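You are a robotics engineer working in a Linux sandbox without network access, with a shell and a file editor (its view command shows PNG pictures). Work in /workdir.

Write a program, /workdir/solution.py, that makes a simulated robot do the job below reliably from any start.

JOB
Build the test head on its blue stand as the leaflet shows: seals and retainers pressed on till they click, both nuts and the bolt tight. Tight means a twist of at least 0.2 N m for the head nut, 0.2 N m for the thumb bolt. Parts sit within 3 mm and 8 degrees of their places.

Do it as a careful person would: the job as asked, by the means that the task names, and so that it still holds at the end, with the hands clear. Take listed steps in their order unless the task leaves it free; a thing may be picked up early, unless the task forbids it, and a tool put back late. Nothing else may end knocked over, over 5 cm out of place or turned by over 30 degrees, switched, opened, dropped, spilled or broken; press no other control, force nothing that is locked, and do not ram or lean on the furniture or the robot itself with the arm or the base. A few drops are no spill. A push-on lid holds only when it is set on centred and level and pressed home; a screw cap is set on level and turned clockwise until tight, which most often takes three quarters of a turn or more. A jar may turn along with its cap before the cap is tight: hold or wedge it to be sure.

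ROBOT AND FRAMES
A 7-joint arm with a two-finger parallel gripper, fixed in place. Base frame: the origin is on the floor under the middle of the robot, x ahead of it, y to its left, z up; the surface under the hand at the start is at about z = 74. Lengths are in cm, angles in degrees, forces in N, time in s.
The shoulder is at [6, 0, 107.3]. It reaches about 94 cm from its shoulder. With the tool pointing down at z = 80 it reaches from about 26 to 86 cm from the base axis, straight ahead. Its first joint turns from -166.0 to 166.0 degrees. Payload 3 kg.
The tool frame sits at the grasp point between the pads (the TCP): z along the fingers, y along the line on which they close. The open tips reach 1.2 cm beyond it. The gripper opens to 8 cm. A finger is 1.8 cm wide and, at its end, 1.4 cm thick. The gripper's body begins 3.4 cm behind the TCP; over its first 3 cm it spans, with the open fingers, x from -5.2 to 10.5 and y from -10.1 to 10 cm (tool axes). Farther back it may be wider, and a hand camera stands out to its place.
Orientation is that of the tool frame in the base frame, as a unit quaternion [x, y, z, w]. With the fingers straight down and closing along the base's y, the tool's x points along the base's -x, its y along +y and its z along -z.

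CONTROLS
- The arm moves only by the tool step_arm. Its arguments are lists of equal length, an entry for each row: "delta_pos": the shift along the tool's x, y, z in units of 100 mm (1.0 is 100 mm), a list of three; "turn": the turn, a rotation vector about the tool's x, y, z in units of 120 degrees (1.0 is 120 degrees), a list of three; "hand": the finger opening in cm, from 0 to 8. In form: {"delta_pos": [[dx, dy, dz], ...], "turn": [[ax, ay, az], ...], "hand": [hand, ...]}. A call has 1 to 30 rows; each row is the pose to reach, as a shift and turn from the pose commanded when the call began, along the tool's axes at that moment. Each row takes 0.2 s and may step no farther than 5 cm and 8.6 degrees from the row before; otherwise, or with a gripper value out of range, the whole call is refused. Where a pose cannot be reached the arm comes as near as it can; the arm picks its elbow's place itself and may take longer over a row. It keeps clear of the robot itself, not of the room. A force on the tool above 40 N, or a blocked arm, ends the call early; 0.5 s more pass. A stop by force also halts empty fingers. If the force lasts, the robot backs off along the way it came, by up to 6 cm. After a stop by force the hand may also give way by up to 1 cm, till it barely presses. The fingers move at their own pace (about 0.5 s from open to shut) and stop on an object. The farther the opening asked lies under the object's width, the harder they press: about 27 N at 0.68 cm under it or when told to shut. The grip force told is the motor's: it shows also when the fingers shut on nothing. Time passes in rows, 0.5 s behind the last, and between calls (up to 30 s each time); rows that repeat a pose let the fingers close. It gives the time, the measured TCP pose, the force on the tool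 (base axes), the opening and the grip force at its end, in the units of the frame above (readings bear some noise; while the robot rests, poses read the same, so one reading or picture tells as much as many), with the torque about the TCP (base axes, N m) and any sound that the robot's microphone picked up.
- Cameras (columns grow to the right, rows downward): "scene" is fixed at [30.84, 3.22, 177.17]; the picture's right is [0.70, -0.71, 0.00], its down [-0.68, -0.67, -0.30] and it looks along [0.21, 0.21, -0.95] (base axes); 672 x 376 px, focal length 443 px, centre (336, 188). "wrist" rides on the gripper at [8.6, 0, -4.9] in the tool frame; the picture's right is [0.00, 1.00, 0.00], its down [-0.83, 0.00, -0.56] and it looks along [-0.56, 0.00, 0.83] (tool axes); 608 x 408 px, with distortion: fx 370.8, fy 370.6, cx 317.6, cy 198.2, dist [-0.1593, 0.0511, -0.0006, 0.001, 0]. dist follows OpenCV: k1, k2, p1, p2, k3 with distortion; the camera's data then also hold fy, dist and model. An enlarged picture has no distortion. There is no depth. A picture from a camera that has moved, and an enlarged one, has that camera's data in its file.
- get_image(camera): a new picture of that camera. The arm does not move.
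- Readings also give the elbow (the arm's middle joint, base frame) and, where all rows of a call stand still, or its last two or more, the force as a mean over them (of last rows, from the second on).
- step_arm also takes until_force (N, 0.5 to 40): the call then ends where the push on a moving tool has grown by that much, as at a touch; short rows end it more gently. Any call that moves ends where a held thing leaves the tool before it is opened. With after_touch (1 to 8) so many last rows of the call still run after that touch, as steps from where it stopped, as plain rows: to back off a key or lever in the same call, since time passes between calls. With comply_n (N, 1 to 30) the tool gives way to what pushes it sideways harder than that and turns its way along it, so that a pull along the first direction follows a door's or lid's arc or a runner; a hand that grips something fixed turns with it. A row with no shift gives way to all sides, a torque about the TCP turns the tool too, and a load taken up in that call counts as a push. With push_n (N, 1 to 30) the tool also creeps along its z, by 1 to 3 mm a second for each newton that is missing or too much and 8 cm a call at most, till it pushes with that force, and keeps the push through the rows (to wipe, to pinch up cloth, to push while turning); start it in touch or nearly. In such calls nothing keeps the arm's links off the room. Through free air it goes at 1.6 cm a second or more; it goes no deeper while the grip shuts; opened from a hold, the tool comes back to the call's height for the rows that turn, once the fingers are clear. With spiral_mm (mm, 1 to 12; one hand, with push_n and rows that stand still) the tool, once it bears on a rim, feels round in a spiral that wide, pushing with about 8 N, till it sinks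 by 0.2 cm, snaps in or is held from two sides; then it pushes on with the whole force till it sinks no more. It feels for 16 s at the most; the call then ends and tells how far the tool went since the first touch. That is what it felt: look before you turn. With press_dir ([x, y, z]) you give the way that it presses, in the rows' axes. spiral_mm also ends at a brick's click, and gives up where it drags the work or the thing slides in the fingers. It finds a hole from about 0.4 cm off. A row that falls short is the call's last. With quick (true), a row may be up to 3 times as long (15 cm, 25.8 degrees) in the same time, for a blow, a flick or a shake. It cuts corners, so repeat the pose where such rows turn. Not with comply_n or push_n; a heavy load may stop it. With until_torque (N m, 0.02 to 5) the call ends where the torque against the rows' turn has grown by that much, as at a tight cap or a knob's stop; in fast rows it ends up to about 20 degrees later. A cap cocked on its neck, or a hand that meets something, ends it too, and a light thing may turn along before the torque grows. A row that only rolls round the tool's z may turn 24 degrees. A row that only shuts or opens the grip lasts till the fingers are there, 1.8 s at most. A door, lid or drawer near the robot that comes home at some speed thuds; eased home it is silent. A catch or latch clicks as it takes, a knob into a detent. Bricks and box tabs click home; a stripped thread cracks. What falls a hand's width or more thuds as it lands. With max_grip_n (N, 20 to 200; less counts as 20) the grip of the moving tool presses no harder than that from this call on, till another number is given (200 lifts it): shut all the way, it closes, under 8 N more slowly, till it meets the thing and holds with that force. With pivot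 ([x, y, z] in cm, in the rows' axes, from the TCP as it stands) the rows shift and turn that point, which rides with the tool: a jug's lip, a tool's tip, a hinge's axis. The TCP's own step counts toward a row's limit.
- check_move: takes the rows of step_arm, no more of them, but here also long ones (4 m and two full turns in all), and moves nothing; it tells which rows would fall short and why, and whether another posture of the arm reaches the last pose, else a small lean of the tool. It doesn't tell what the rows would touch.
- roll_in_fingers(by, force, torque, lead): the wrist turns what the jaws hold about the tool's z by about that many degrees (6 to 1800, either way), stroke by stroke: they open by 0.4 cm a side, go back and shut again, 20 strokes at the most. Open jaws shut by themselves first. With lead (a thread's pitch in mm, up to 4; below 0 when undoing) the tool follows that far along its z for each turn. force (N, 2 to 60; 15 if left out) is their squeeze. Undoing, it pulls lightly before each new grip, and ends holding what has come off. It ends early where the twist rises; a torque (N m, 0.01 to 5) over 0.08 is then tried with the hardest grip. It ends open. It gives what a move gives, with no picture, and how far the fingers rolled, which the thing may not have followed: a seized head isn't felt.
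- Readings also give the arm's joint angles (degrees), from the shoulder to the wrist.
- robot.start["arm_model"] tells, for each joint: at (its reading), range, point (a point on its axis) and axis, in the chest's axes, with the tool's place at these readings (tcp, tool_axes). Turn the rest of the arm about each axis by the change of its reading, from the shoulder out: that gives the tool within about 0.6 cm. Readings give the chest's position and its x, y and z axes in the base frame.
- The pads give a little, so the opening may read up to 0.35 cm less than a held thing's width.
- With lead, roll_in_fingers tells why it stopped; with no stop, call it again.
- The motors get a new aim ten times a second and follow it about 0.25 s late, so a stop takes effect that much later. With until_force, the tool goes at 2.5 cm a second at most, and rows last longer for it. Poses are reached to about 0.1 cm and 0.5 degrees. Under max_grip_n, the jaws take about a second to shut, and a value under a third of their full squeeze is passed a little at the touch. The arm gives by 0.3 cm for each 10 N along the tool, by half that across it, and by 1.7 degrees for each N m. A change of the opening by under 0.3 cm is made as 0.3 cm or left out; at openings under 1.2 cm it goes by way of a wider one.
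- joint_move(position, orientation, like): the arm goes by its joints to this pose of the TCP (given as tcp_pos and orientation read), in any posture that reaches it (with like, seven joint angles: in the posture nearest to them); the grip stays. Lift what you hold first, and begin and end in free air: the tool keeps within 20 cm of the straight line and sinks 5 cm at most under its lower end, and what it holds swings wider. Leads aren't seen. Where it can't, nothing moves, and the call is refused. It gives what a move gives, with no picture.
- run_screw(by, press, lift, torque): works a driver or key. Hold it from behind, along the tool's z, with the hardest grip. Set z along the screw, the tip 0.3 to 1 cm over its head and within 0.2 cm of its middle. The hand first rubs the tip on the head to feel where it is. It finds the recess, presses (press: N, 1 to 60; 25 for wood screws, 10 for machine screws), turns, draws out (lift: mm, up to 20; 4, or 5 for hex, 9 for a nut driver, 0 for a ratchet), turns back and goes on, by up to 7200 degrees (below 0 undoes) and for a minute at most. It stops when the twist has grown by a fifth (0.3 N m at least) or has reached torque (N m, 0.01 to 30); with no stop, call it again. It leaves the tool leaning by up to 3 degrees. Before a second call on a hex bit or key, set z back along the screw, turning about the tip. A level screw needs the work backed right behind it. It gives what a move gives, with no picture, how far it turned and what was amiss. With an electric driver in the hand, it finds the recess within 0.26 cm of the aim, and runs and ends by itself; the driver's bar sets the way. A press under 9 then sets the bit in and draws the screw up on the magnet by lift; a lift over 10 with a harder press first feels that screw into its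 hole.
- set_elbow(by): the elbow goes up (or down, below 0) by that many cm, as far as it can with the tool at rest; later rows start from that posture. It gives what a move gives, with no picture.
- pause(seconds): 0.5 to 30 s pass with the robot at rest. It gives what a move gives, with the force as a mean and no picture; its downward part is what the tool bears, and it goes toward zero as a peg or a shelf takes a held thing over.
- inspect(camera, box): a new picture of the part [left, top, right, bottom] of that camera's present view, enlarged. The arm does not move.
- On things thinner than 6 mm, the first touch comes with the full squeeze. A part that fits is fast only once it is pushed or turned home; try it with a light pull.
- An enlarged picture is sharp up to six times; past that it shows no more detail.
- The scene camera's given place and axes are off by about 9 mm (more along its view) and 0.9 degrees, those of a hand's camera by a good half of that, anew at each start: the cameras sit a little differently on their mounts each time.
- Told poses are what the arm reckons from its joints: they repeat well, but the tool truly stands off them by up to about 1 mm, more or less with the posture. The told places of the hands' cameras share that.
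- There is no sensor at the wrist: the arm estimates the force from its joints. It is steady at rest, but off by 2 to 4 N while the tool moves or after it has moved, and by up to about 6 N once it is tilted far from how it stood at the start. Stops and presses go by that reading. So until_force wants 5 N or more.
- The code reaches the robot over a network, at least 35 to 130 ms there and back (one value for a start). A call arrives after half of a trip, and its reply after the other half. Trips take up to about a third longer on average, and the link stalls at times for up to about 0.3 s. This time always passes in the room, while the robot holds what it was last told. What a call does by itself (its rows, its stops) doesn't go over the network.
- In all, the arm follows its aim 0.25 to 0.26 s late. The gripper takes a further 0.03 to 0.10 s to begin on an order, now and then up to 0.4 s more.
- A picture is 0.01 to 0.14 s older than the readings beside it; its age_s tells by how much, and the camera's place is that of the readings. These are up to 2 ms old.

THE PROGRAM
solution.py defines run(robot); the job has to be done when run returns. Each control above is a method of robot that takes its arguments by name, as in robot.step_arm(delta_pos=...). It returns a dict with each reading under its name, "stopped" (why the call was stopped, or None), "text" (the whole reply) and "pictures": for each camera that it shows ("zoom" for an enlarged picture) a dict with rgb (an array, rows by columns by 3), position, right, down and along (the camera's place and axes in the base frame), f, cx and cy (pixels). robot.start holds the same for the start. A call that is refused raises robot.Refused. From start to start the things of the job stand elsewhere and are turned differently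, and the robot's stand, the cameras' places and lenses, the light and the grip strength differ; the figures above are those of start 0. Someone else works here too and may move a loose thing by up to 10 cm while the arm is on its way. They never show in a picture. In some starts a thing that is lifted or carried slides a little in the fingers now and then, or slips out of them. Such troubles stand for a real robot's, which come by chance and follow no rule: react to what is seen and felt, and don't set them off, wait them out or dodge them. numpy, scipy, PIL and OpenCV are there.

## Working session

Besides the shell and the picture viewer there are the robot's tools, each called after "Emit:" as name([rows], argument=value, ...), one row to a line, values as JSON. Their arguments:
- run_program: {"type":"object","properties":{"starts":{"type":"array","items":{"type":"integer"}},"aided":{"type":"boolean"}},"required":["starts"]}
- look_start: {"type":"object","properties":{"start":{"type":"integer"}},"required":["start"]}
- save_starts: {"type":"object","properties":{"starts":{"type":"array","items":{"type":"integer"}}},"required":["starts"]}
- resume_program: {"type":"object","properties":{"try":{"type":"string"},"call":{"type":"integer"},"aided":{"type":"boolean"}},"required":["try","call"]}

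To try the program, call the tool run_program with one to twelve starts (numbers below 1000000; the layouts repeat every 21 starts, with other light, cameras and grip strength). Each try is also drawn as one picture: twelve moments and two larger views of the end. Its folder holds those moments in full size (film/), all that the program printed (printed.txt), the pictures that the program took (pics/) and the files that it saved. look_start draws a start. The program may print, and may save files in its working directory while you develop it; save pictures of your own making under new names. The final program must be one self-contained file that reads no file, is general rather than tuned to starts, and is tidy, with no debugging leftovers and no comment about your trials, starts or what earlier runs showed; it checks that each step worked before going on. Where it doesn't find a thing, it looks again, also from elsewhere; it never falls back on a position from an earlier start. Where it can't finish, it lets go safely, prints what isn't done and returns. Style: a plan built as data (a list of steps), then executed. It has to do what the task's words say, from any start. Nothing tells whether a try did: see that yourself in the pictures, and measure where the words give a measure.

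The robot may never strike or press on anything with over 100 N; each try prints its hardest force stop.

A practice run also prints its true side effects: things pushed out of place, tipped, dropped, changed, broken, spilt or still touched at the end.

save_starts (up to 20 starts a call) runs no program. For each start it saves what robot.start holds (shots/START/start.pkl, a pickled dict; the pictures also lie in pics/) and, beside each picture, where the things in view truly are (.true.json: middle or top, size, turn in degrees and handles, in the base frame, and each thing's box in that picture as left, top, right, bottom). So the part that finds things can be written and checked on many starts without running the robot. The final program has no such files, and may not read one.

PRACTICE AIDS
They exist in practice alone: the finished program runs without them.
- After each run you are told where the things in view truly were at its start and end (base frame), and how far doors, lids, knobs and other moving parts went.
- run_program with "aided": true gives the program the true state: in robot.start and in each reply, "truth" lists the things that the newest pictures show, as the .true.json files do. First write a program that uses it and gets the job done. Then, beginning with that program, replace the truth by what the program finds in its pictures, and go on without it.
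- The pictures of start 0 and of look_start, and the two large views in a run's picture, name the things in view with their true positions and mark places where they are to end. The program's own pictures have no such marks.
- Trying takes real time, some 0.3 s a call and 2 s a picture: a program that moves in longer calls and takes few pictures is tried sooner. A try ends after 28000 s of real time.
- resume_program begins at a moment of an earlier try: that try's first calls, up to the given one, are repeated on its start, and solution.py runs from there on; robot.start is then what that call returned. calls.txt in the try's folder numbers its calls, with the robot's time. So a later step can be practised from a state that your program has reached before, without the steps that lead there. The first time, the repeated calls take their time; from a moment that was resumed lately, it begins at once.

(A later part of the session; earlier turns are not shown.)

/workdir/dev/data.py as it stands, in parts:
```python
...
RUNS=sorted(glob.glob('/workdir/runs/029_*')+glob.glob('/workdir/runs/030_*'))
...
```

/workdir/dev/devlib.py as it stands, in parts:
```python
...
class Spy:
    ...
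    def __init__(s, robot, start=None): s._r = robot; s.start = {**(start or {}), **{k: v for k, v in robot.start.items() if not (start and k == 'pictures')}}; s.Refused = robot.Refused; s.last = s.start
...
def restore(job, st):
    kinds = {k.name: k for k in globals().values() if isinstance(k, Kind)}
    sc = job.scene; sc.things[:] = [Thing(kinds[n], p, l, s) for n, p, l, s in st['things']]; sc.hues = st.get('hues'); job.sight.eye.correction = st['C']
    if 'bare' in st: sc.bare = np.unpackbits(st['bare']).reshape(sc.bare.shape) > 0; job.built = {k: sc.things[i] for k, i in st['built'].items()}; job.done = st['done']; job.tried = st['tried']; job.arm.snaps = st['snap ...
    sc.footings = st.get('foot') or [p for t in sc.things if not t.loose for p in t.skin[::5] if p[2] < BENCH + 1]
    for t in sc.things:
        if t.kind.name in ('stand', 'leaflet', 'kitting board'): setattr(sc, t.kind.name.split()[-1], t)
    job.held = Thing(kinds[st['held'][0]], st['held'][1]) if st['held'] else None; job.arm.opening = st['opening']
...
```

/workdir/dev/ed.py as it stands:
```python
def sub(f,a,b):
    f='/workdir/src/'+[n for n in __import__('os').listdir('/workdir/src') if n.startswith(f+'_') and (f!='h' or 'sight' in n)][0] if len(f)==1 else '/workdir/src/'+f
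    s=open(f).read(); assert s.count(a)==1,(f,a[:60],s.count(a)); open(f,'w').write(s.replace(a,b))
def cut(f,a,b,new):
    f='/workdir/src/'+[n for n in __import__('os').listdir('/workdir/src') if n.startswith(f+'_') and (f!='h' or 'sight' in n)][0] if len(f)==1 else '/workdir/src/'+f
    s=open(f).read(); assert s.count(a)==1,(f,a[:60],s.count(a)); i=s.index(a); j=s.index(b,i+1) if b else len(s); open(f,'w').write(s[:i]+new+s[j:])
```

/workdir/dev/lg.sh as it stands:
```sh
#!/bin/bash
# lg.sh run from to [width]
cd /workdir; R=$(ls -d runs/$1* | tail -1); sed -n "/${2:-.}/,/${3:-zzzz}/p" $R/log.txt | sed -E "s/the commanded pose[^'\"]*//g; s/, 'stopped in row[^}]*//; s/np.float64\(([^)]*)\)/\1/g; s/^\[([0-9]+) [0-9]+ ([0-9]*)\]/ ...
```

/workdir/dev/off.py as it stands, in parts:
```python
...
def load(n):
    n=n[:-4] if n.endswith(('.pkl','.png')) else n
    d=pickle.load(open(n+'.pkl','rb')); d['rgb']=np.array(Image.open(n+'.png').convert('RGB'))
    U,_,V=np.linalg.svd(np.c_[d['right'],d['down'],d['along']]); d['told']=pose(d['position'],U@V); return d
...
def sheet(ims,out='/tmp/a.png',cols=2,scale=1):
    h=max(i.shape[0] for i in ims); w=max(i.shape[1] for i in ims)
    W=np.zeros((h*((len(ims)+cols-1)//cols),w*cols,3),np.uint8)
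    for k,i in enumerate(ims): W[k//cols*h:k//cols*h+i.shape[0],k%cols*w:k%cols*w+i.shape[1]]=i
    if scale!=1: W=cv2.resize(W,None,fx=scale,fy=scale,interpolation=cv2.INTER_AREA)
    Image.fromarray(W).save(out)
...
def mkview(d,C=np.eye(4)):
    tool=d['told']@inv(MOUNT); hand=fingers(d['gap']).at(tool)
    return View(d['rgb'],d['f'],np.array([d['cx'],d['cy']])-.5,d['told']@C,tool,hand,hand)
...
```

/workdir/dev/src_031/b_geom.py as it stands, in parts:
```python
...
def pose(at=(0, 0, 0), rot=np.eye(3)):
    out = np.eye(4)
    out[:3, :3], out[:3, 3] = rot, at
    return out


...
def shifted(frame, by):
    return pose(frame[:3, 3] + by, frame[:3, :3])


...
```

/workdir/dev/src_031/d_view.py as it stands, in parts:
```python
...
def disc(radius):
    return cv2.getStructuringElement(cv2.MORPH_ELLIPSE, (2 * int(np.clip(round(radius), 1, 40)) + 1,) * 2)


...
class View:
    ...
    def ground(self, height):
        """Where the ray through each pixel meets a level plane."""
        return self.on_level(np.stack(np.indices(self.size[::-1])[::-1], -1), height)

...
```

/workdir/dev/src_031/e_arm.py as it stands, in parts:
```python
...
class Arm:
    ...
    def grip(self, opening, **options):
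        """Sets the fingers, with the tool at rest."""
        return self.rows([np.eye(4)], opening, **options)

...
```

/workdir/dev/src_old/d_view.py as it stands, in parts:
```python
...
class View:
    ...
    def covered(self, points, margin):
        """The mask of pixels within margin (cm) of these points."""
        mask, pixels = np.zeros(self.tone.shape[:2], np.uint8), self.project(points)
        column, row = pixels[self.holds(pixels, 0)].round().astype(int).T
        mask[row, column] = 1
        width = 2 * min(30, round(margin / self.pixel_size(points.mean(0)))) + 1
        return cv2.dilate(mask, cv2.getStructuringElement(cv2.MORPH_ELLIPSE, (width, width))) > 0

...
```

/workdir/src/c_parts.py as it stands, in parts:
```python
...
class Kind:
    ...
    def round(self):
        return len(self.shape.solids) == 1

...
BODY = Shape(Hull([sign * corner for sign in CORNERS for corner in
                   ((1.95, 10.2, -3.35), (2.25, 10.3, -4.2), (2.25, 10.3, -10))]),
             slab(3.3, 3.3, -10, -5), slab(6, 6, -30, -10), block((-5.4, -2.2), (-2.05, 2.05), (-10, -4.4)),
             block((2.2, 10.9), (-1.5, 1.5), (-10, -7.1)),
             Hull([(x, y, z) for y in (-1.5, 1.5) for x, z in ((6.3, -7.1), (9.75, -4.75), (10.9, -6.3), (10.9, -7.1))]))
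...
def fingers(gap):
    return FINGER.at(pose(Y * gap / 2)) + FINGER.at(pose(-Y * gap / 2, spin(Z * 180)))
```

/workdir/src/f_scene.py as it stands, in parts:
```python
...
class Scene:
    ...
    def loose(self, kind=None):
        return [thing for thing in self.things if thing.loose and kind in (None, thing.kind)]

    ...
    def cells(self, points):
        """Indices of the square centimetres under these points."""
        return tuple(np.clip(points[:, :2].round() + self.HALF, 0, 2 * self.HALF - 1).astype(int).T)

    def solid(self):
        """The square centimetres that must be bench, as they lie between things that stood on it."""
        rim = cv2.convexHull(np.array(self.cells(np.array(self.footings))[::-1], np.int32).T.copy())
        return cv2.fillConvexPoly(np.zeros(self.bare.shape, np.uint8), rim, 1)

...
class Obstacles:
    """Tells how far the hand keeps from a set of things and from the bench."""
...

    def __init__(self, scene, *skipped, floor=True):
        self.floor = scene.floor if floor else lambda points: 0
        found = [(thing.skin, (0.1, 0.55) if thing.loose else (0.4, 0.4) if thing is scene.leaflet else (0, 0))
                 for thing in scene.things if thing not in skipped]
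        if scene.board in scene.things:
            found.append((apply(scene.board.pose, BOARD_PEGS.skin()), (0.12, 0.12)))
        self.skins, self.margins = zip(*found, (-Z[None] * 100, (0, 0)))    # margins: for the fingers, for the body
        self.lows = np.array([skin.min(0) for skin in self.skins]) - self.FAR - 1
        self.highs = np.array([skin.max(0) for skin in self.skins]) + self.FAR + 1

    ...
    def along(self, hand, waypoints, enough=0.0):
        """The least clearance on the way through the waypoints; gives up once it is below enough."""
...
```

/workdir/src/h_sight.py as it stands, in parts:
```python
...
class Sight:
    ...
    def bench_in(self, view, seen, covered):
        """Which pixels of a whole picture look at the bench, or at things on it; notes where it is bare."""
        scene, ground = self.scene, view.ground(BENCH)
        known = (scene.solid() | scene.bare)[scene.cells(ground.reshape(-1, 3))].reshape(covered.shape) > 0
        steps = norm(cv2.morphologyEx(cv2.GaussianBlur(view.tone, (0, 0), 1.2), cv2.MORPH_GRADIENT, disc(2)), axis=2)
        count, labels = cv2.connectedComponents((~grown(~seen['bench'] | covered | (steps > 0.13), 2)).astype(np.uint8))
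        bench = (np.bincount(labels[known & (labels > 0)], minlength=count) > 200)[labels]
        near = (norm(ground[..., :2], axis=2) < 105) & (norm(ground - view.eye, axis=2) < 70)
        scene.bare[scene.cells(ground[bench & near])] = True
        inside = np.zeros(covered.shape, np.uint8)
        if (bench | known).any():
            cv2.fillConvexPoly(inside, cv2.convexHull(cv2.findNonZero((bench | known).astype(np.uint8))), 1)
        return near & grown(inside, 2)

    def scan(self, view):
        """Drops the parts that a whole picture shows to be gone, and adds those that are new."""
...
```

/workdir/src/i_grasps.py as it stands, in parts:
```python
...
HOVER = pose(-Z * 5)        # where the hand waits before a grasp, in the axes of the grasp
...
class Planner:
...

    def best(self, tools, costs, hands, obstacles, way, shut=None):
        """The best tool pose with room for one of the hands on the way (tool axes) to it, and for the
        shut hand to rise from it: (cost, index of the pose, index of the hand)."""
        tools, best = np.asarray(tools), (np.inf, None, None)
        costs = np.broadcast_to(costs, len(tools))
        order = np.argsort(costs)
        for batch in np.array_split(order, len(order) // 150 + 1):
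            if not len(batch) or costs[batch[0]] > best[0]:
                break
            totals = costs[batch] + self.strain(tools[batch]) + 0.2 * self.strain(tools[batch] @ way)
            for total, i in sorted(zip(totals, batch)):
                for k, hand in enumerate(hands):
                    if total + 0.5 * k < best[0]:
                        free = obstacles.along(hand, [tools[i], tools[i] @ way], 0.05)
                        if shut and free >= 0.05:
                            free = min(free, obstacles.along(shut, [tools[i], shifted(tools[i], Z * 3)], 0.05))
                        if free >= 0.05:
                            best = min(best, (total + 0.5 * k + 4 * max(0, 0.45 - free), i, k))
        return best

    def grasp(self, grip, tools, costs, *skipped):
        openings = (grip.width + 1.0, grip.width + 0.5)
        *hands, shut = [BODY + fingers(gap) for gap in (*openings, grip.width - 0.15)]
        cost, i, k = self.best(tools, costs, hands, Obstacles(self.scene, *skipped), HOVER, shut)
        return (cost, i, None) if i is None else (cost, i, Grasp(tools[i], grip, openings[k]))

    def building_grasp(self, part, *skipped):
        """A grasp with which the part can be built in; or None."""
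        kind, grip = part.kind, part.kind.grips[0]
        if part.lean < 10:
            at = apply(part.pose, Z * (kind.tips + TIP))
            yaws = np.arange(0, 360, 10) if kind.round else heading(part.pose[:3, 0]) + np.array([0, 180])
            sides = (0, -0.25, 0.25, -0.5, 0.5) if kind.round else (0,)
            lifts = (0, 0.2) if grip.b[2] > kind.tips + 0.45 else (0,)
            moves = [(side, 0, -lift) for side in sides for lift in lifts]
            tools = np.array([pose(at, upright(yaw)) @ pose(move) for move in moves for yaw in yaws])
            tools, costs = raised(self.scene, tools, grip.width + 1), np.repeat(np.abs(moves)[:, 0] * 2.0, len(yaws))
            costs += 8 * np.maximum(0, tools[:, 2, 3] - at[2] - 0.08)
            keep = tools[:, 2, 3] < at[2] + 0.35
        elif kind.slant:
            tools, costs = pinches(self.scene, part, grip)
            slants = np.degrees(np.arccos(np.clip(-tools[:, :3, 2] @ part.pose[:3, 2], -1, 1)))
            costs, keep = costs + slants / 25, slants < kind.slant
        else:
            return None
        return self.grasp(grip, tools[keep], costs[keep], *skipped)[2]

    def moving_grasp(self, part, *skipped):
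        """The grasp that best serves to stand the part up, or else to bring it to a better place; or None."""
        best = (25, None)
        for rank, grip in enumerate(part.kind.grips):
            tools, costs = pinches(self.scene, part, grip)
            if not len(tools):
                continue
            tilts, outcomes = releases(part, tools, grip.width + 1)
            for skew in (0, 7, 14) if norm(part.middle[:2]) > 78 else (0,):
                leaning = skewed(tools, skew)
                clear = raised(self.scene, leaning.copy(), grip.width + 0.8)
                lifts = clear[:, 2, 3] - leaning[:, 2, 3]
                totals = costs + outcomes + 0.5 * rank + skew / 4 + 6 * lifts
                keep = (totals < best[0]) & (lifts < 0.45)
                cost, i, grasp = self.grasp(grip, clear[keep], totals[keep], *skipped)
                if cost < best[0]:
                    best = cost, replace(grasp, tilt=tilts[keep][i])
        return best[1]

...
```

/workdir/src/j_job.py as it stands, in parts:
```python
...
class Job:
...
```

```bash
cd /workdir; dev/lg.sh 034_start11 . 'TROUBLE' 150 | head -90; cat dev/t4.py
```

```text
0 ===== prepare 0
21 009 board .66 [67.57 18.09 73.99] -45.03721334140627
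24 011 tell [65.3 40.7] carrier .63/0
25 012 tell [77.44 25.47] head .16/0
26 013 tell [68.48 7.93] spring .89/0
27 014 tell [74.07 34.73] spring .71/1
28 015 tell [63.7 16.8] seal .87/0
29 016 tell [55.75 18.9] seat .77/0
30 017 tell [69.22 -5.89] seat .30/0 nut .22/87
31 018 tell [47.77 30.57] seat .27/0 nut .23/0
32 019 tell [59.25 22.79] seat .79/0
34 021 tell [47.9 30.5] retainer .59/0 cap .25/88 valve .14/89 valve .39/90 bolt .42/86 seat .27/0
36 023 tell [69.2 -5.78] retainer .50/0 cap .14/84 valve .25/98 valve .18/94 bolt .38/180 seat .30/90
38 025 tell [77.44 25.47] retainer .31/180 cap .20/180 valve .38/93 valve .29/100 bolt .54/79 seat .16/0
39 026 tell [52.64 25.78] retainer .15/93 cap .73/0
43 029 tell [90.14 -8.06] retainer .25/0 cap .16/0 valve .30/93 valve .25/99 bolt .36/180 seat .17/43
46 031 tell [44.06 64.46] seat .39/0 nut .49/0
48 033 tell [41.45 52.01] retainer .30/180 cap .16/180 valve .50/0 valve .18/98 bolt .34/87 seat .17/0
51 035 tell [21.21 68.99] seat .39/0 nut .47/0
53 037 tell [59.38 82.15] retainer .14/86 cap .33/86 valve .10/85 valve .31/85 bolt .19/91 seat .10/89
56 039 tell [27.52 43.82] head .65/0
58 041 tell [.9 85.31] retainer .19/90 cap .18/180 valve .25/93 valve .22/96 bolt .28/89 seat .09/0
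61 043 tell [42.3 24.1] seal .77/0
63 045 tell [36.91 34.52] retainer .16/86 cap .23/85 valve .14/0 valve .55/0 bolt .28/180 seat .12/90
65 047 tell [46.21 23.28] retainer .16/94 cap .65/0 valve .10/96 valve .23/86 bolt .15/180 seat .12/89
65 047 survey ['bolt .54', 'cap .65', 'cap .73', 'carrier .63', 'head .65', 'nut .47', 'nut .49', 'retainer .50', 'retainer .59', 'seal .77', 'seal .8
66 047 SAVED s01 call 66
66 047 ===== secure 0
69 049 measure thumb bolt .45 [-. -.01 .02] lean 79 
71 051 tell [76.78 24.82] retainer .31/91 cap .30/90 valve .34/91 valve .42/88 seat .17/0
71 051 secure 78.9635870211836 [. . . . . . . . .8 .8 .8 .8]
72 051 SAVED s02 call 72
72 051 ===== put cylinder head 0
75 053 measure cylinder head .52 [.03 -.02 -.01] lean 0 | err [-.03 -.01 -.01] t0
77 055 tell [15.4 41.91] retainer .16/67 cap .18/95 valve .34/95 valve .35/94 bolt .22/88 seat .12/95
77 055 blocker None
80 057 measure cylinder head .56 [.01 -.04 -.] lean 0 | err [-.03 -.05 -.02] t0
81 058 tell [11.71 45.92] seat .16/0 nut .14/0
83 060 tell [22.25 35.39] retainer .22/66 cap .18/66 valve .32/92 valve .27/99 bolt .20/180 seat .09/92
85 062 tell [6.84 50.65] retainer .21/66 cap .17/180 valve .31/103 valve .29/105 bolt .22/87 seat .08/90
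87 064 tell [-8.62 75.35] retainer .00/0 cap .00/0 valve .24/92 valve .18/89 bolt .24/81 seat .00/0
89 066 tell [-2.49 81.55] retainer .34/24 cap .34/90 valve .41/97 valve .41/90 bolt .38/84 seat .12/180
89 066 blocker None
92 067 board .69 .75 [.26 -.17 -.01]
93 068 measure cylinder head .65 [.01 .02 .02] lean 0 | err [-.01 -.02 .] t0
95 070 tell [18.1 39.63] retainer .19/86 cap .14/0 valve .17/96 valve .15/104 bolt .20/180 seat .11/93
97 072 tell [55.5 14.08] retainer .06/89 cap .00/0 valve .09/93 valve .23/88 bolt .11/88 seat .07/180
99 074 tell [66.96 34.91] retainer .19/0 cap .18/90 valve .13/101 valve .00/0 bolt .09/86 seat .13/19
101 076 tell [51.12 19.67] retainer .10/24 cap .00/0 valve .11/87 valve .26/88 bolt .13/180 seat .14/90
101 076 blocker None
105 078 measure cylinder head .48 [.02 .02 -.02] lean 0 | err [-.01 -.01 -.02] t0
106 079 tell [10.41 47.64] head .20/0
108 081 tell [10.41 47.64] retainer .13/132 cap .23/51 valve .25/91 valve .31/89 bolt .21/94 seat .10/51
110 083 tell [3.64 54.59] retainer .16/51 cap .19/94 valve .17/94 valve .22/95 bolt .20/86 seat .22/129
110 083 blocker None
116 086 tell [81.84 -16.33] retainer .22/180 cap .14/180 valve .36/92 valve .14/0 bolt .30/180 seat .12/0
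118 088 tell [73.52 -14.96] retainer .18/87 cap .18/180 valve .33/95 valve .29/100 bolt .23/85 seat .09/91
122 091 tell [90.02 -8.15] retainer .25/0 cap .19/0 valve .36/93 valve .17/0 bolt .37/180 seat .18/43
128 095 tell [59.3 82.13] retainer .12/88 cap .30/91 valve .10/85 valve .29/94 bolt .19/97 seat .10/95
130 096 missed exhaust valve [-3.9 78.56 74.85]
131 097 tell [-5.08 62.84] seat .18/0 nut .17/89
133 099 tell [-8.23 66.1] retainer .18/92 cap .20/90 valve .30/91 valve .21/95 bolt .32/86 seat .08/92
146 105 tell [-10.66 68.35] seat .17/0 nut .14/91
148 107 tell [-7.54 65.24] retainer .16/94 cap .18/180 valve .15/94 valve .22/92 bolt .21/85 seat .08/91
150 109 tell [-11.58 69.63] retainer .18/89 cap .20/91 valve .17/101 valve .24/88 bolt .22/92 seat .23/117
152 111 tell [-4.51 80.27] retainer .17/89 cap .19/180 valve .36/89 valve .29/94 bolt .30/91 seat .15/59
158 114 tell [59.13 79.46] head .17/0
160 116 tell [59.13 79.46] retainer .08/90 cap .10/86 valve .08/93 valve .23/97 bolt .12/93 seat .08/87
168 120 tell [21.52 35.94] head .19/0
169 121 tell [2.03 55.47] seat .38/85 nut .16/0
171 123 tell [-.1 57.69] retainer .24/86 cap .22/84 valve .22/98 valve .26/85 bolt .26/97 seat .39/85
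173 125 tell [21.52 35.94] retainer .28/95 cap .13/180 valve .23/86 valve .15/85 bolt .25/180 seat .17/85
177 128 tell [46.84 11.1] retainer .19/48 cap .16/180 valve .36/89 valve .23/100 bolt .23/84 seat .15/63
184 132 tell [-2.17 59.71] seat .18/89 nut .16/66
186 134 tell [-.29 58.] retainer .17/88 cap .21/92 valve .24/94 valve .24/88 bolt .22/72 seat .11/64
188 136 tell [13.07 44.56] retainer .19/84 cap .24/0 valve .30/95 valve .19/0 bolt .21/180 seat .10/94
191 138 tell [27.37 30.24] head .21/0
193 140 tell [27.37 30.24] retainer .18/92 cap .23/66 valve .35/94 valve .22/0 bolt .21/82 seat .10/90
198 143 tell [19.29 38.69] head .18/0
200 145 tell [19.29 38.69] retainer .19/121 cap .11/180 valve .25/90 valve .12/0 bolt .26/180 seat .10/0
205 147 tell [41.26 16.66] head .15/0
207 149 tell [41.26 16.66] retainer .22/62 cap .20/180 valve .16/91 valve .12/93 bolt .19/180 seat .15/62
213 153 tell [52.3 73.66] retainer .12/68 cap .19/87 valve .09/95 valve .26/90 bolt .22/63 seat .10/113
217 155 tell [10.25 47.72] head .16/0
219 157 tell [10.25 47.72] retainer .18/88 cap .25/180 valve .24/94 valve .28/99 bolt .21/85 seat .08/0
222 159 tell [31.82 26.14] head .21/0
224 161 tell [31.82 26.14] retainer .18/124 cap .18/146 valve .18/99 valve .23/0 bolt .22/180 seat .14/65
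227 163 tell [42.67 15.69] head .14/0
229 165 tell [42.67 15.69] retainer .21/51 cap .19/47 valve .31/91 valve .21/94 bolt .24/180 seat .09/47
234 168 measure cylinder head .52 [-.03 -.03 -.01] lean 0 | err [-.02 -.03 -.03] t0
# planner on the true scenes of the data set
exec(open('/workdir/dev/data.py').read())
def work(run):
    st=dict(load(sorted(glob.glob(run+'/*_wide.png'))[0])['state'],start=pickle.load(open(RUNS[0]+'/end.pk','rb'))['start'])
    class R: start=st['start']; Refused=Exception
    job=Job(R); restore(job,st); sc=job.scene; out=[]
    sc.hues=hues_of(run); job.sight.tell=lambda *a:None
    for f in sorted(glob.glob(run+'/*_wide.png')): job.sight.scan(opened(f)[0])
    for k,t in enumerate(parts_of(run)):
        kind=TN[t['name']]; c=np.array(t['centre'])
        if t['tilt']==0 and kind.round: sc.add(kind,pose((*c[:2],t['foot_top_z'][0]))); continue
        f=glob.glob(run+'/*_close%02d.png'%k)
        if not f: out.append('no picture '+kind.name); continue
        v=opened(f[0])[0].coarse(c); L=layers(sc,v,c); p=c
        if kind.core:
            m=L['part']&(norm(v.ground(BENCH+1)-c,axis=2)<6)&~grown(v.silhouette(sc.stand.shape),3); d=cv2.distanceTransform(m.astype(np.uint8),cv2.DIST_L2,3); p=v.on_level(np.array(np.unravel_index(d.argmax(),d.shape)[::-1]),BENCH+1)
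        fit=identify(sc,v,kind,p); sc.add(kind,fit.pose).score=fit.score
    for p in sc.loose():
        t0=time.time(); g=job.planner.building_grasp(p)
        if not g:
            g=job.planner.moving_grasp(p); s='%s r%.0f lean%.0f sc%.2f:'%(p.kind.name.split()[-1],norm(p.middle[:2]),p.lean,p.score)
            if g:
                held=replace(p,pose=inv(g.tool)@p.pose); job.arm.tool=g.tool
                try: T=job.planner.setting_down(held,g.tilt,g.grip.width+1.6); th=Thing(p.kind,T@held.pose); s+=' tilt %.0f>%.0f w%.1f lean>%.0f drop %.2f r%.0f'%(np.degrees(np.arcsin(g.tool[2,0])),g.tilt,g.grip.width,th.lean,th.skin[:,2].min()-BENCH,norm(th.middle[:2]))
                except Trouble as e: s+=' NO SPOT'
            else: b=job.planner.blocker(p); s+=' BLOCKED by %s'%(b and b.kind.name)
            out.append(s+' %.1fs'%(time.time()-t0))
    return run[-2:]+' (%d) '%len(sc.loose())+'\n   '.join(out)
if __name__=='__main__':
    with Pool(2) as P: print('\n'.join(P.map(work,[r for r in RUNS if r[-2:] in sys.argv[1:]],1)))
```

```bash
cd /workdir; cat dev/sheet.py; cat dev/data.py; cat dev/off.py; python3 dev/sheet.py 034_start11 052 055 056 060 064 066 069 072 076
```

```text
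import sys,glob
from PIL import Image,ImageDraw
run=sys.argv[1]; ns=sys.argv[2:]
R=sorted(glob.glob(f'/workdir/runs/{run}*'))[-1]
W=456;H=306;cols=3
im=Image.new('RGB',(W*min(cols,len(ns)),H*((len(ns)+cols-1)//cols)))
for k,n in enumerate(ns):
    f=glob.glob(f'{R}/{int(n):03d}_*.png')[0]
    p=Image.open(f).convert('RGB').resize((W,H),Image.LANCZOS); ImageDraw.Draw(p).text((3,3),f.split('/')[-1],fill=(255,255,0))
    im.paste(p,(W*(k%cols),H*(k//cols)))
im.save('/tmp/sheet.png')
exec(open('/workdir/dev/off.py').read()); exec(open('/workdir/dev/devlib.py').read())
from multiprocessing import Pool
cv2.setNumThreads(1)
def trace(*a): pass
TN={k.replace('_',' '):v for k,v in NAMES.items()}
RUNS=sorted(glob.glob('/workdir/runs/029_*')+glob.glob('/workdir/runs/030_*'))
TC=pickle.load(open('/workdir/dev/trueC.pk','rb'))
def parts_of(run):
    ps=json.load(open(run+'/parts.json')); ps.sort(key=lambda t: heading(t['centre'])); return ps
def scene_of(st):
    class J: pass
    j=J(); j.scene=Scene(); j.sight=J(); j.sight.eye=J(); j.arm=J(); restore(j,st); return j.scene
HUES={}
def hues_of(run):
    if run not in HUES:
        st=load(sorted(glob.glob(run+'/*_wide.png'))[0])['state']; sc=scene_of(st); fs=sorted(glob.glob(run+'/*_setup.png'))
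        wide=[f for f in fs if (lambda d:d['box'][2]-d['box'][0]>600)(load(f))]
        i=[k for k,f in enumerate(fs) if f not in wide][0]
        v=mkview(load(fs[i-1]),st['C']); h=v.hues(1); near=(norm(v.ground(BENCH)-sc.stand.pose[:3,3],axis=2)<20)&(h.sum(2)>0)
        a=np.median(h[near],0)
        v=mkview(load(fs[-1]),st['C']); b=np.median(v.hues(1)[v.silhouette(sc.board.shape)],0)
        HUES[run]=[a,b]
    return HUES[run]
def opened(f):
    d=load(f); st=d['state']; sc=scene_of(st)
    if 'hues' not in st: sc.hues=hues_of(os.path.dirname(f))
    return mkview(d,st['C']), sc, d
def centre_crop(v,c,r,size=150):
    p=v.project(np.array(c)); s=r/v.pixel_size(np.array(c)); k=size/2/s
    return cv2.warpAffine(cv2.GaussianBlur(v.rgb,(0,0),max(.1,.35/k)),np.array([[k,0,size/2-k*p[0]],[0,k,size/2-k*p[1]]]),(size,size))
import sys, glob, pickle, time
from PIL import Image
for f in sorted(glob.glob('/workdir/src/*.py')): exec(compile(open(f).read(),f,'exec'))
np.set_printoptions(precision=3,suppress=True,linewidth=170)
def load(n):
    n=n[:-4] if n.endswith(('.pkl','.png')) else n
    d=pickle.load(open(n+'.pkl','rb')); d['rgb']=np.array(Image.open(n+'.png').convert('RGB'))
    U,_,V=np.linalg.svd(np.c_[d['right'],d['down'],d['along']]); d['told']=pose(d['position'],U@V); return d
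def draw(v,shape,T,up=2,im=None,col=(255,0,255),spacing=3):
    if im is None: im=cv2.resize(v.rgb,None,fx=up,fy=up,interpolation=cv2.INTER_CUBIC)
    _,px,_=v.outline(shape,T,spacing)
    for u,w in ((px+.5)*up-.5).round().astype(int): im[w:w+1,u:u+1]=col; im[max(0,w-1):w+1,max(0,u-1):u+1]=col
    return im
def sheet(ims,out='/tmp/a.png',cols=2,scale=1):
    h=max(i.shape[0] for i in ims); w=max(i.shape[1] for i in ims)
    W=np.zeros((h*((len(ims)+cols-1)//cols),w*cols,3),np.uint8)
    for k,i in enumerate(ims): W[k//cols*h:k//cols*h+i.shape[0],k%cols*w:k%cols*w+i.shape[1]]=i
    if scale!=1: W=cv2.resize(W,None,fx=scale,fy=scale,interpolation=cv2.INTER_AREA)
    Image.fromarray(W).save(out)
def rect(v,T,ex,ey,xr,yr,ppc=50,grid=1.):
    xs=np.arange(xr[0],xr[1],1/ppc); ys=np.arange(yr[1],yr[0],-1/ppc)
    P=apply(T,xs[None,:,None]*np.array(ex)+ys[:,None,None]*np.array(ey))
    im=cv2.remap(v.rgb,v.project(P).astype(np.float32),None,cv2.INTER_CUBIC); ov=im.copy()
    for x in np.arange(np.ceil(xr[0]/grid)*grid,xr[1],grid):
        u=int(round((x-xr[0])*ppc)); cv2.line(ov,(u,0),(u,im.shape[0]),(255,0,255),1); cv2.putText(im,f'{x:.3g}',(u+2,10),0,.35,(255,255,0))
    for y in np.arange(np.ceil(yr[0]/grid)*grid,yr[1],grid):
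        w=int(round((yr[1]-y)*ppc)); cv2.line(ov,(0,w),(im.shape[1],w),(255,0,255),1); cv2.putText(im,f'{y:.3g}',(2,w-2),0,.35,(255,255,0))
    return cv2.addWeighted(im,.75,ov,.25,0)
def triang(ds,pxs,C=np.eye(4)):
    A=np.zeros((3,3));b=np.zeros(3);rs=[]
    for d,p in zip(ds,pxs):
        F=d['told']@C; r=unit(F[:3,:3]@[(p[0]+.5-d['cx'])/d['f'],(p[1]+.5-d['cy'])/d['f'],1]); M=np.eye(3)-np.outer(r,r); A+=M; b+=M@F[:3,3]
    return np.linalg.solve(A,b)
def bundle(make,par,free,ds,T0,C,fitC=False,reach=(.3,.15,.08,.05,.04),sig=(.03,.03),hold=None,verbose=True,psig=.3,screen=None,seek=0):
    """shape parameters, common pose, camera correction and per-view errors"""
    par=dict(par); T=T0.copy(); E=[np.eye(4) for d in ds]; C=C.copy(); par0=dict(par); Tp=T0.copy()
    hold=stiffness(1,(0.01,0.01,5)) if hold is None else hold
    vs=[mkview(d) for d in ds]
    if seek:
        for i,(d,v) in enumerate(zip(ds,vs)):
            v.frame=d['told']@C
            E[i]=pose(v.seek(make(par),[T],seek,seek/15)[0].pose[:3,3]-T[:3,3])
    for rc in reach:
        sh=make(par); n=len(free)+12+6*len(ds); obs=[]
        alts=[make({**par,k:par[k]+1e-3}) for k in free]
        from scipy.spatial import cKDTree
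        for i,(d,v) in enumerate(zip(ds,vs)):
            v.frame=d['told']@C
            if screen: v.screen=screen(d,C)
            Ti=nudged(T,offset(E[i],np.eye(4)))
            P,px,nm=v.outline(sh,Ti,4)
            if len(P)<5: continue
            span=max(3,rc/v.pixel_size(T[:3,3])); wh,w=v.crossings(px,nm,int(span)+1)
            S=v.slopes(P,px,nm,T[:3,3]); J=np.zeros((len(P),n)); step=4*v.pixel_size(Ti[:3,3])
            for k,al in enumerate(alts):
                Q=np.concatenate([apply(o,s.edges(apply(inv(o),v.eye),step)[0]) for s,o in al.at(Ti).solids])
                dist,idx=cKDTree(Q).query(P); J[:,k]=np.where(dist<.01,((Q[idx]-P)*S[:,:3]).sum(1)/1e-3,0)
            m=len(free); J[:,m:m+6]=S; J[:,m+12+6*i:m+18+6*i]=S
            Sc=v.slopes(P,px,nm,v.eye); R=v.frame[:3,:3]
            J[:,m+6:m+9]=-Sc[:,:3]@R; J[:,m+9:m+12]=-Sc[:,3:]@R
            obs.append((J,wh,w,span))
        m=len(free); H0=np.zeros((n,n)); a=np.zeros(n)
        H0[:m,:m]=np.eye(m)/psig**2; a[:m]=[par[k]-par0[k] for k in free]
        H0[m:m+6,m:m+6]=hold; a[m:m+6]=offset(T,Tp)
        H0[m+6:m+12,m+6:m+12]=stiffness(1,1) if fitC else stiffness(1e-5,1e-5)
        for i in range(len(ds)):
            s=slice(m+12+6*i,m+18+6*i); H0[s,s]=stiffness(*sig); a[s]=offset(E[i],np.eye(4))
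        x=np.zeros(n)
        for t in np.linspace(0,1,8):
            H=H0.copy(); g=-H0@a; sc=[]
            for J,wh,w,span in obs:
                bl=(span/2)**(1-t)*max(.9,span/5)**t
                r=w*np.exp(-.5*((wh-(J@x)[:,None])/bl)**2); sc.append(r.max(1).mean()); r/=r.sum(1,keepdims=True)+.15
                H+=(J.T*r.sum(1))@J*.3; g+=J.T@(r*wh).sum(1)*.3
            x=np.linalg.solve(H,g)
        for k,kk in enumerate(free): par[kk]+=x[k]
        T=nudged(T,x[m:m+6]); C=C@nudged(np.eye(4),x[m+6:m+12])
        E=[nudged(E[i],x[m+12+6*i:m+18+6*i]) for i in range(len(ds))]
    sd=np.sqrt(np.diag(inv(H)))
    if verbose:
        print({k:f'{par[k]:.3f}~{s:.3f}' for k,s in zip(free,sd)}); print('T',T[:3,3],rotvec(T[:3,:3]),'C',C[:3,3],rotvec(C[:3,:3]),sd[m:m+12]); print('score',np.array(sc))
        print('E',np.array([e[:3,3] for e in E]).T)
    for d,v in zip(ds,vs): v.frame=d['told']@C
    return par,T,C,[(v,nudged(T,offset(e,np.eye(4)))) for v,e in zip(vs,E)]
def hexa(r,z0,z1,turn=0): 
    a=np.radians(turn+np.arange(6)*60); return Hull([(r*np.cos(t),r*np.sin(t),z) for t in a for z in (z0,z1)])

def mkview(d,C=np.eye(4)):
    tool=d['told']@inv(MOUNT); hand=fingers(d['gap']).at(tool)
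    return View(d['rgb'],d['f'],np.array([d['cx'],d['cy']])-.5,d['told']@C,tool,hand,hand)
NAMES={'bright_intake_valve':INTAKE,'black_exhaust_valve':EXHAUST,'cylinder_head':HEADS,'head_nut':NUTS,'spring_seat':SEATS,'stem_seal':SEALS,'valve_spring':SPRINGS,'spring_retainer':RETAINERS,'lash_cap':CAPS,'rocker_carrier':CARRIERS,'thumb_bolt':BOLTS}
def crop(v,shape,T,size=300,skin=None):
    c=v.project(apply(T,shape.skin())); lo=np.maximum(0,c.min(0)-15).astype(int); hi=np.minimum(v.size,c.max(0)+15).astype(int)
    if (hi<=lo).any(): return np.zeros((10,10,3),np.uint8)
    up=min(size/(hi-lo)); im=draw(v,shape,T,up,spacing=4)
    return im[int(lo[1]*up):int(hi[1]*up),int(lo[0]*up):int(hi[0]*up)].copy()
def label(im,t): cv2.putText(im,t,(2,12),0,.42,(255,255,0)); return im
KINDS=tuple(NAMES.values())
```

View /tmp/sheet.png

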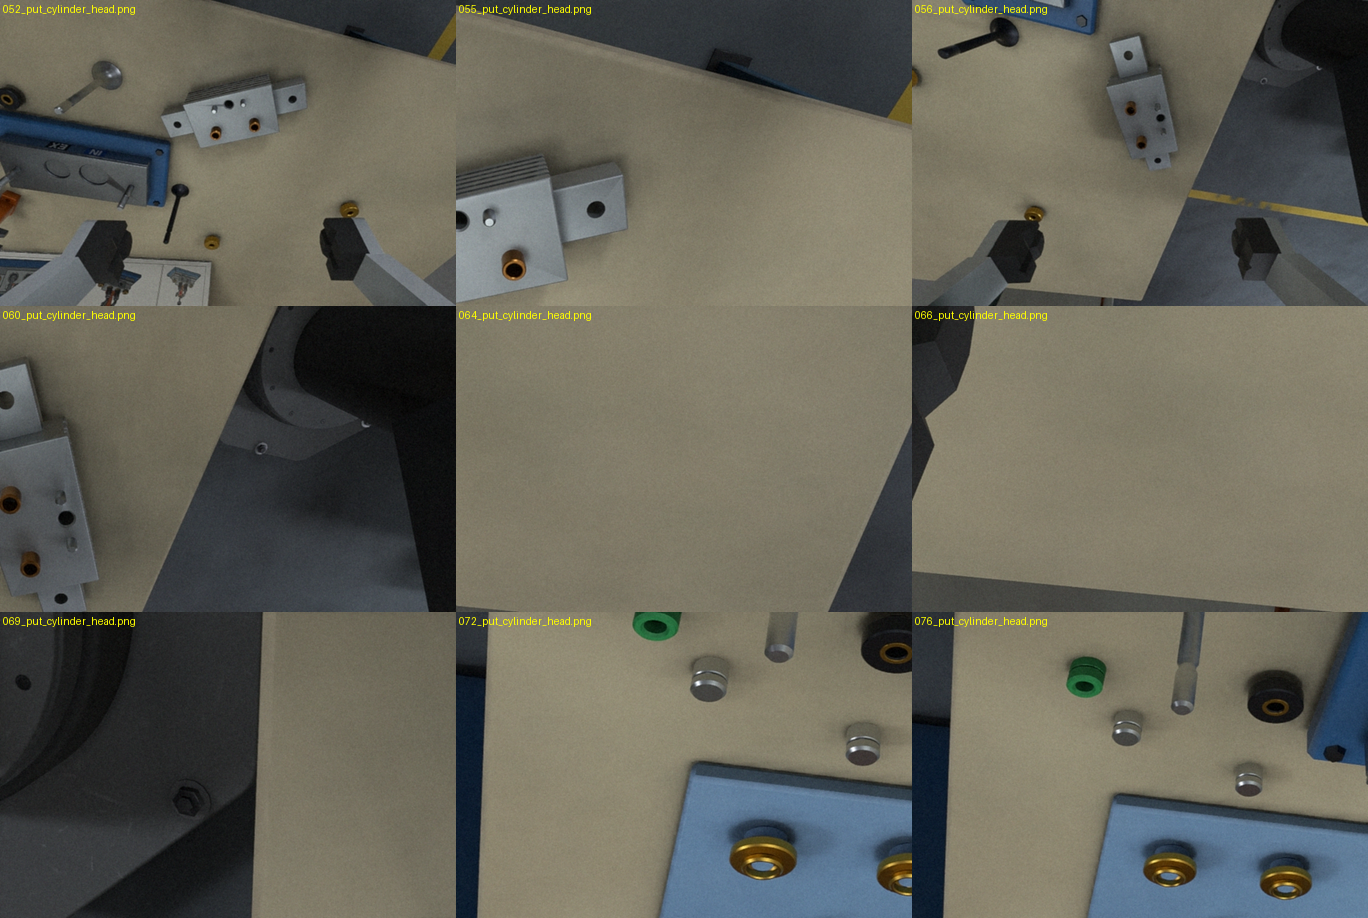

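```bash
cd /workdir; cat > /tmp/p.py <<'E'
exec(open('/workdir/dev/ed.py').read())
sub('i','''    def best(self, tools, costs, hands, obstacles, way, shut=None):
        """The best tool pose with room for one of the hands on the way (tool axes) to it, and for the
        shut hand to rise from it: (cost, index of the pose, index of the hand)."""''','''    def best(self, tools, costs, hands, obstacles, way, leaving=None):
        """The best tool pose with room for one of the hands on the way (tool axes) to it, as
        (cost, index of the pose, index of the hand); leaving gives the room on the way out from a pose."""''')
sub('i','''                        if shut and free >= 0.05:
                            free = min(free, obstacles.along(shut, [tools[i], shifted(tools[i], Z * 3)], 0.05))
''','''                        if leaving and free >= 0.05:
                            free = min(free, leaving(tools[i]))
''')
sub('i','''    def grasp(self, grip, tools, costs, *skipped):
        openings = (grip.width + 1.0, grip.width + 0.5)
        *hands, shut = [BODY + fingers(gap) for gap in (*openings, grip.width - 0.15)]
        cost, i, k = self.best(tools, costs, hands, Obstacles(self.scene, *skipped), HOVER, shut)
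''','''    def grasp(self, part, grip, tools, costs, *skipped):
        openings, others = (grip.width + 1.0, grip.width + 0.5), Obstacles(self.scene, part, *skipped)
        *hands, shut = [BODY + fingers(gap) for gap in (*openings, grip.width - 0.15)]
        cost, i, k = self.best(tools, costs, hands, Obstacles(self.scene, *skipped, aim=part), HOVER,
                               lambda tool: others.along(shut, [tool, shifted(tool, Z * 3)], 0.05))
''')
sub('i','self.grasp(grip, tools[keep]','self.grasp(part, grip, tools[keep]')
sub('i','self.grasp(grip, clear[keep]','self.grasp(part, grip, clear[keep]')
sub('f','''    def __init__(self, scene, *skipped, floor=True):''','''    def __init__(self, scene, *skipped, floor=True, aim=None):''')
sub('f','''        found = [(thing.skin, (0.1, 0.55) if thing.loose else (0.4, 0.4) if thing is scene.leaflet else (0, 0))
                 for thing in scene.things if thing not in skipped]
''','''        special = {aim: (0, 0.2), scene.leaflet: (0.4, 0.4)}
        found = [(thing.skin, special.get(thing, (0.1, 0.55) if thing.loose else (0, 0)))
                 for thing in scene.things if thing not in skipped]
''')
sub('h','''        known = (scene.solid() | scene.bare)[scene.cells(ground.reshape(-1, 3))].reshape(covered.shape) > 0
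''','''        known = cv2.erode(scene.solid() | scene.bare, disc(2))
        known = known[scene.cells(ground.reshape(-1, 3))].reshape(covered.shape) > 0
''')
E
python3 /tmp/p.py; cat > dev/t5.py <<'E'
# false patches in the whole pictures of a run
exec(open('/workdir/dev/data.py').read())
def work(a):
    run,top=a; out=[]; n=0; st0=pickle.load(open(sorted(glob.glob(run+'/s*.pk'))[0],'rb'))
    class R: start=st0['start']; Refused=Exception
    job=Job(R); restore(job,st0); keep=[(t.kind,t.pose,t.loose,t.score) for t in job.scene.things]
    for f in sorted(glob.glob(run+'/*.pkl'),key=lambda f:int(os.path.basename(f).split('_')[0]))[:top]:
        d=pickle.load(open(f,'rb'))
        if d['box'][2]-d['box'][0]<600 or d['state']['calls']<st0['calls']: continue
        d=load(f); restore(job,dict(d['state'],things=st0['things'],foot=st0['foot'])); got=[]; n+=1
        job.sight.tell=lambda p,k,*a: got.append((p,k)); job.sight.blanks=[]; job.sight.miss=lambda p: out.append('%s MISS %s'%(d['name'][:3],p.kind.name))
        job.sight.scan(mkview(d,d['state']['C']))
        for p,k in got: out.append('%s %s %s'%(d['name'][:3],p.round(1),k[0].name))
    return run[-12:]+' %d pictures\n  '%n+'\n  '.join(out)
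if __name__=='__main__':
    with Pool(2) as P: print('\n'.join(P.map(work,[(r,int(sys.argv[2])) for r in sorted(glob.glob('/workdir/runs/'+sys.argv[1]+'*'))],1)))
E
OMP_NUM_THREADS=1 python3 dev/t5.py 034 200 2>&1 | tail -70
```

```text
/034_start11 38 pictures
  067 [55.5 14.1 75.3] spring retainer
  067 [67.  34.9 75.1] spring retainer
  067 [51.1 19.7 74.5] spring retainer
  093 [59.3 82.1 74.5] spring retainer
  113 [59.1 79.5 74.5] cylinder head
  113 [59.1 79.5 74.5] spring retainer
  130 [52.3 74.1 74.5] spring retainer
  151 [52.3 73.7 74.5] spring retainer
  182 [57.7 11.9 75.3] spring retainer
  182 [66.9 34.9 75.1] spring retainer
  182 [65.3 33.5 74.5] spring retainer
  182 [58.  26.3 74.5] spring retainer
  182 [51.6 17.9 75.3] spring retainer
/034_start26 41 pictures
  045 [71.9 63.1 74.5] spring retainer
  065 [18.3 35.2 74.5] spring retainer
  104 [98.6 30.3 74.5] spring retainer
  109 [72.6 63.3 74.5] spring retainer
  109 [68.3 60.5 74.5] spring retainer
  150 [37.2 30.5 74.5] spring retainer
  168 [72.5 63.5 74.5] spring retainer
s/034_start9 40 pictures
  082 [33.5 52.1 74.5] spring retainer
  103 [26.7 58.1 74.5] spring retainer
  119 [69.9 15.6 74.5] spring retainer
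  129 [76.4 42.9 74.5] spring retainer
  170 [74.  12.1 74.5] spring retainer
  186 [ 9.3 36.2 74.5] spring retainer
  197 [15.9 31.  74.5] spring retainer
```

```bash
cd /workdir; ls -d runs/029_* runs/030_* | sed 's/.*start//' | tr '\n' ' '; time OMP_NUM_THREADS=1 python3 dev/t4.py $(ls -d runs/029_* runs/030_* | sed 's/.*\(..\)$/\1/') 2>&1 | cut -c1-130 | tail -120
```

```text
21 22 23 24 25 26 27 28 31 33 34 35 36 37 38 40 21 (16) retainer r81 lean53 sc0.58: tilt 12>-30 w2.5 lean>11 drop -0.00 r53 1.2s
   seal r57 lean180 sc0.77: tilt 48>-30 w1.6 lean>102 drop 0.00 r53 6.7s
   retainer r89 lean0 sc0.00: tilt -18>-18 w2.5 lean>0 drop 0.00 r53 4.3s
22 (16) retainer r90 lean0 sc0.00: tilt -18>-18 w2.5 lean>0 drop 0.00 r59 2.9s
23 (16) retainer r87 lean0 sc0.00: tilt -12>-12 w2.5 lean>0 drop 0.00 r60 5.7s
   spring r55 lean86 sc0.37: tilt 42>-36 w2.4 lean>8 drop 0.00 r59 0.5s
24 (17) spring r78 lean96 sc0.52: tilt -18>54 w2.4 lean>168 drop 0.00 r71 1.1s
   bolt r46 lean83 sc0.53: tilt 18>12 w2.6 lean>89 drop 0.00 r71 0.3s
   head r54 lean0 sc0.79: BLOCKED by intake valve 2.6s
25 (16) cap r83 lean91 sc0.52: tilt -12>48 w1.3 lean>31 drop 0.30 r70 1.5s
   spring r92 lean0 sc0.00: tilt -24>-24 w2.4 lean>0 drop 0.00 r75 1.7s
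26 (17) bolt r59 lean93 sc0.23: BLOCKED by None 0.5s
   cap r94 lean0 sc0.00: tilt 36>36 w1.3 lean>0 drop 0.00 r56 2.8s
   valve r88 lean0 sc0.00: tilt -18>-18 w0.7 lean>0 drop 0.00 r74 1.6s
27 (16) retainer r91 lean0 sc0.00: tilt -18>-18 w2.5 lean>0 drop 0.00 r54 3.2s
   spring r87 lean0 sc0.00: tilt -12>-12 w2.4 lean>0 drop 0.00 r54 1.2s
28 (16) head r87 lean0 sc0.52: NO SPOT 0.9s
31 (16) seal r79 lean95 sc0.47: tilt -12>54 w1.6 lean>29 drop 0.83 r49 1.0s
   spring r89 lean0 sc0.00: tilt 54>54 w2.4 lean>0 drop 0.00 r49 14.3s
33 (16) seal r82 lean180 sc0.75: tilt 48>-30 w1.6 lean>102 drop 0.00 r53 5.3s
   head r86 lean0 sc0.68: NO SPOT 0.2s
34 (17) seal r68 lean180 sc0.75: tilt 42>-30 w1.6 lean>108 drop 0.18 r64 6.7s
   retainer r60 lean0 sc0.00: tilt 12>12 w2.5 lean>0 drop 0.00 r49 10.1s
35 (16) carrier r84 lean0 sc0.58: NO SPOT 0.5s
   valve r87 lean0 sc0.00: NO SPOT 1.8s
36 (17) cap r76 lean180 sc0.72: tilt 48>-30 w1.3 lean>102 drop 0.06 r51 3.1s
   bolt r85 lean79 sc0.57: tilt 0>-12 w2.6 lean>91 drop 0.00 r74 1.0s
   retainer r81 lean53 sc0.55: tilt 6>-30 w2.5 lean>17 drop 0.00 r51 1.4s
37 (16) spring r89 lean0 sc0.00: tilt -18>-18 w2.4 lean>0 drop 0.00 r55 1.4s
   retainer r60 lean48 sc0.64: tilt 42>-6 w2.5 lean>0 drop 0.00 r55 0.6s
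   carrier r82 lean70 sc0.55: tilt -6>60 w2.2 lean>4 drop 0.00 r72 1.1s
   seal r86 lean0 sc0.00: tilt -6>-6 w1.6 lean>0 drop 0.00 r55 7.1s
38 (16) cap r88 lean0 sc0.00: tilt -12>-12 w1.3 lean>0 drop 0.00 r61 4.7s
   cap r92 lean0 sc0.00: tilt -30>-30 w1.3 lean>0 drop 0.00 r56 3.3s
40 (16) carrier r87 lean0 sc0.65: tilt -6>-6 w1.9 lean>0 drop 0.00 r78 0.7s
   spring r62 lean95 sc0.53: tilt 42>-36 w2.4 lean>173 drop 0.00 r56 3.2s
   seal r93 lean0 sc0.00: tilt -30>-30 w1.6 lean>0 drop 0.00 r56 3.6s
   retainer r91 lean0 sc0.00: tilt -24>-24 w2.5 lean>0 drop 0.00 r56 3.9s
real	2m2.790s
user	3m46.122s
sys	0m1.823s
```

```bash
cd /workdir; sed -i 's/^    for p in sc.loose():$/    sc.footings+=[p.middle for p in sc.loose()]\n    for p in sc.loose():/' dev/t4.py; OMP_NUM_THREADS=1 python3 dev/t4.py 28 33 35 24 2>&1 | cut -c1-130 | tail -120
cat > /tmp/v.py <<'E'
exec(open('/workdir/dev/t4.py').read().split("    for p in sc.loose():")[0]+"    return job\n")
ims=[]
for n in sys.argv[1:]:
    job=work([r for r in RUNS if r[-2:]==n][0]); sc=job.scene
    im=np.zeros((240,240,3),np.uint8); im[sc.bare]=(90,90,90); im[sc.solid()>0]+=np.uint8((0,60,0))
    for t in sc.things: im[sc.cells(t.skin)]=(255,60,60) if t.loose else (60,60,255)
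    im[120,120]=255
    ims.append(cv2.resize(im[100:230,70:220][::-1,::-1],None,fx=3,fy=3,interpolation=0))
sheet(ims,cols=3)
E
OMP_NUM_THREADS=1 python3 /tmp/v.py 28 33 35
```

```text
24 (17) spring r78 lean96 sc0.52: tilt -18>54 w2.4 lean>168 drop 0.00 r45 0.9s
   bolt r46 lean83 sc0.53: tilt 18>12 w2.6 lean>89 drop 0.00 r66 0.3s
   head r54 lean0 sc0.79: BLOCKED by intake valve 2.5s
28 (16) head r87 lean0 sc0.52: NO SPOT 0.9s
33 (16) seal r82 lean180 sc0.75: tilt 48>-30 w1.6 lean>102 drop 0.00 r62 5.1s
   head r86 lean0 sc0.68: NO SPOT 0.2s
35 (16) carrier r84 lean0 sc0.58: tilt -6>-6 w1.9 lean>0 drop 0.00 r49 0.5s
   valve r87 lean0 sc0.00: tilt -24>-24 w0.7 lean>0 drop 0.00 r51 1.8s
```

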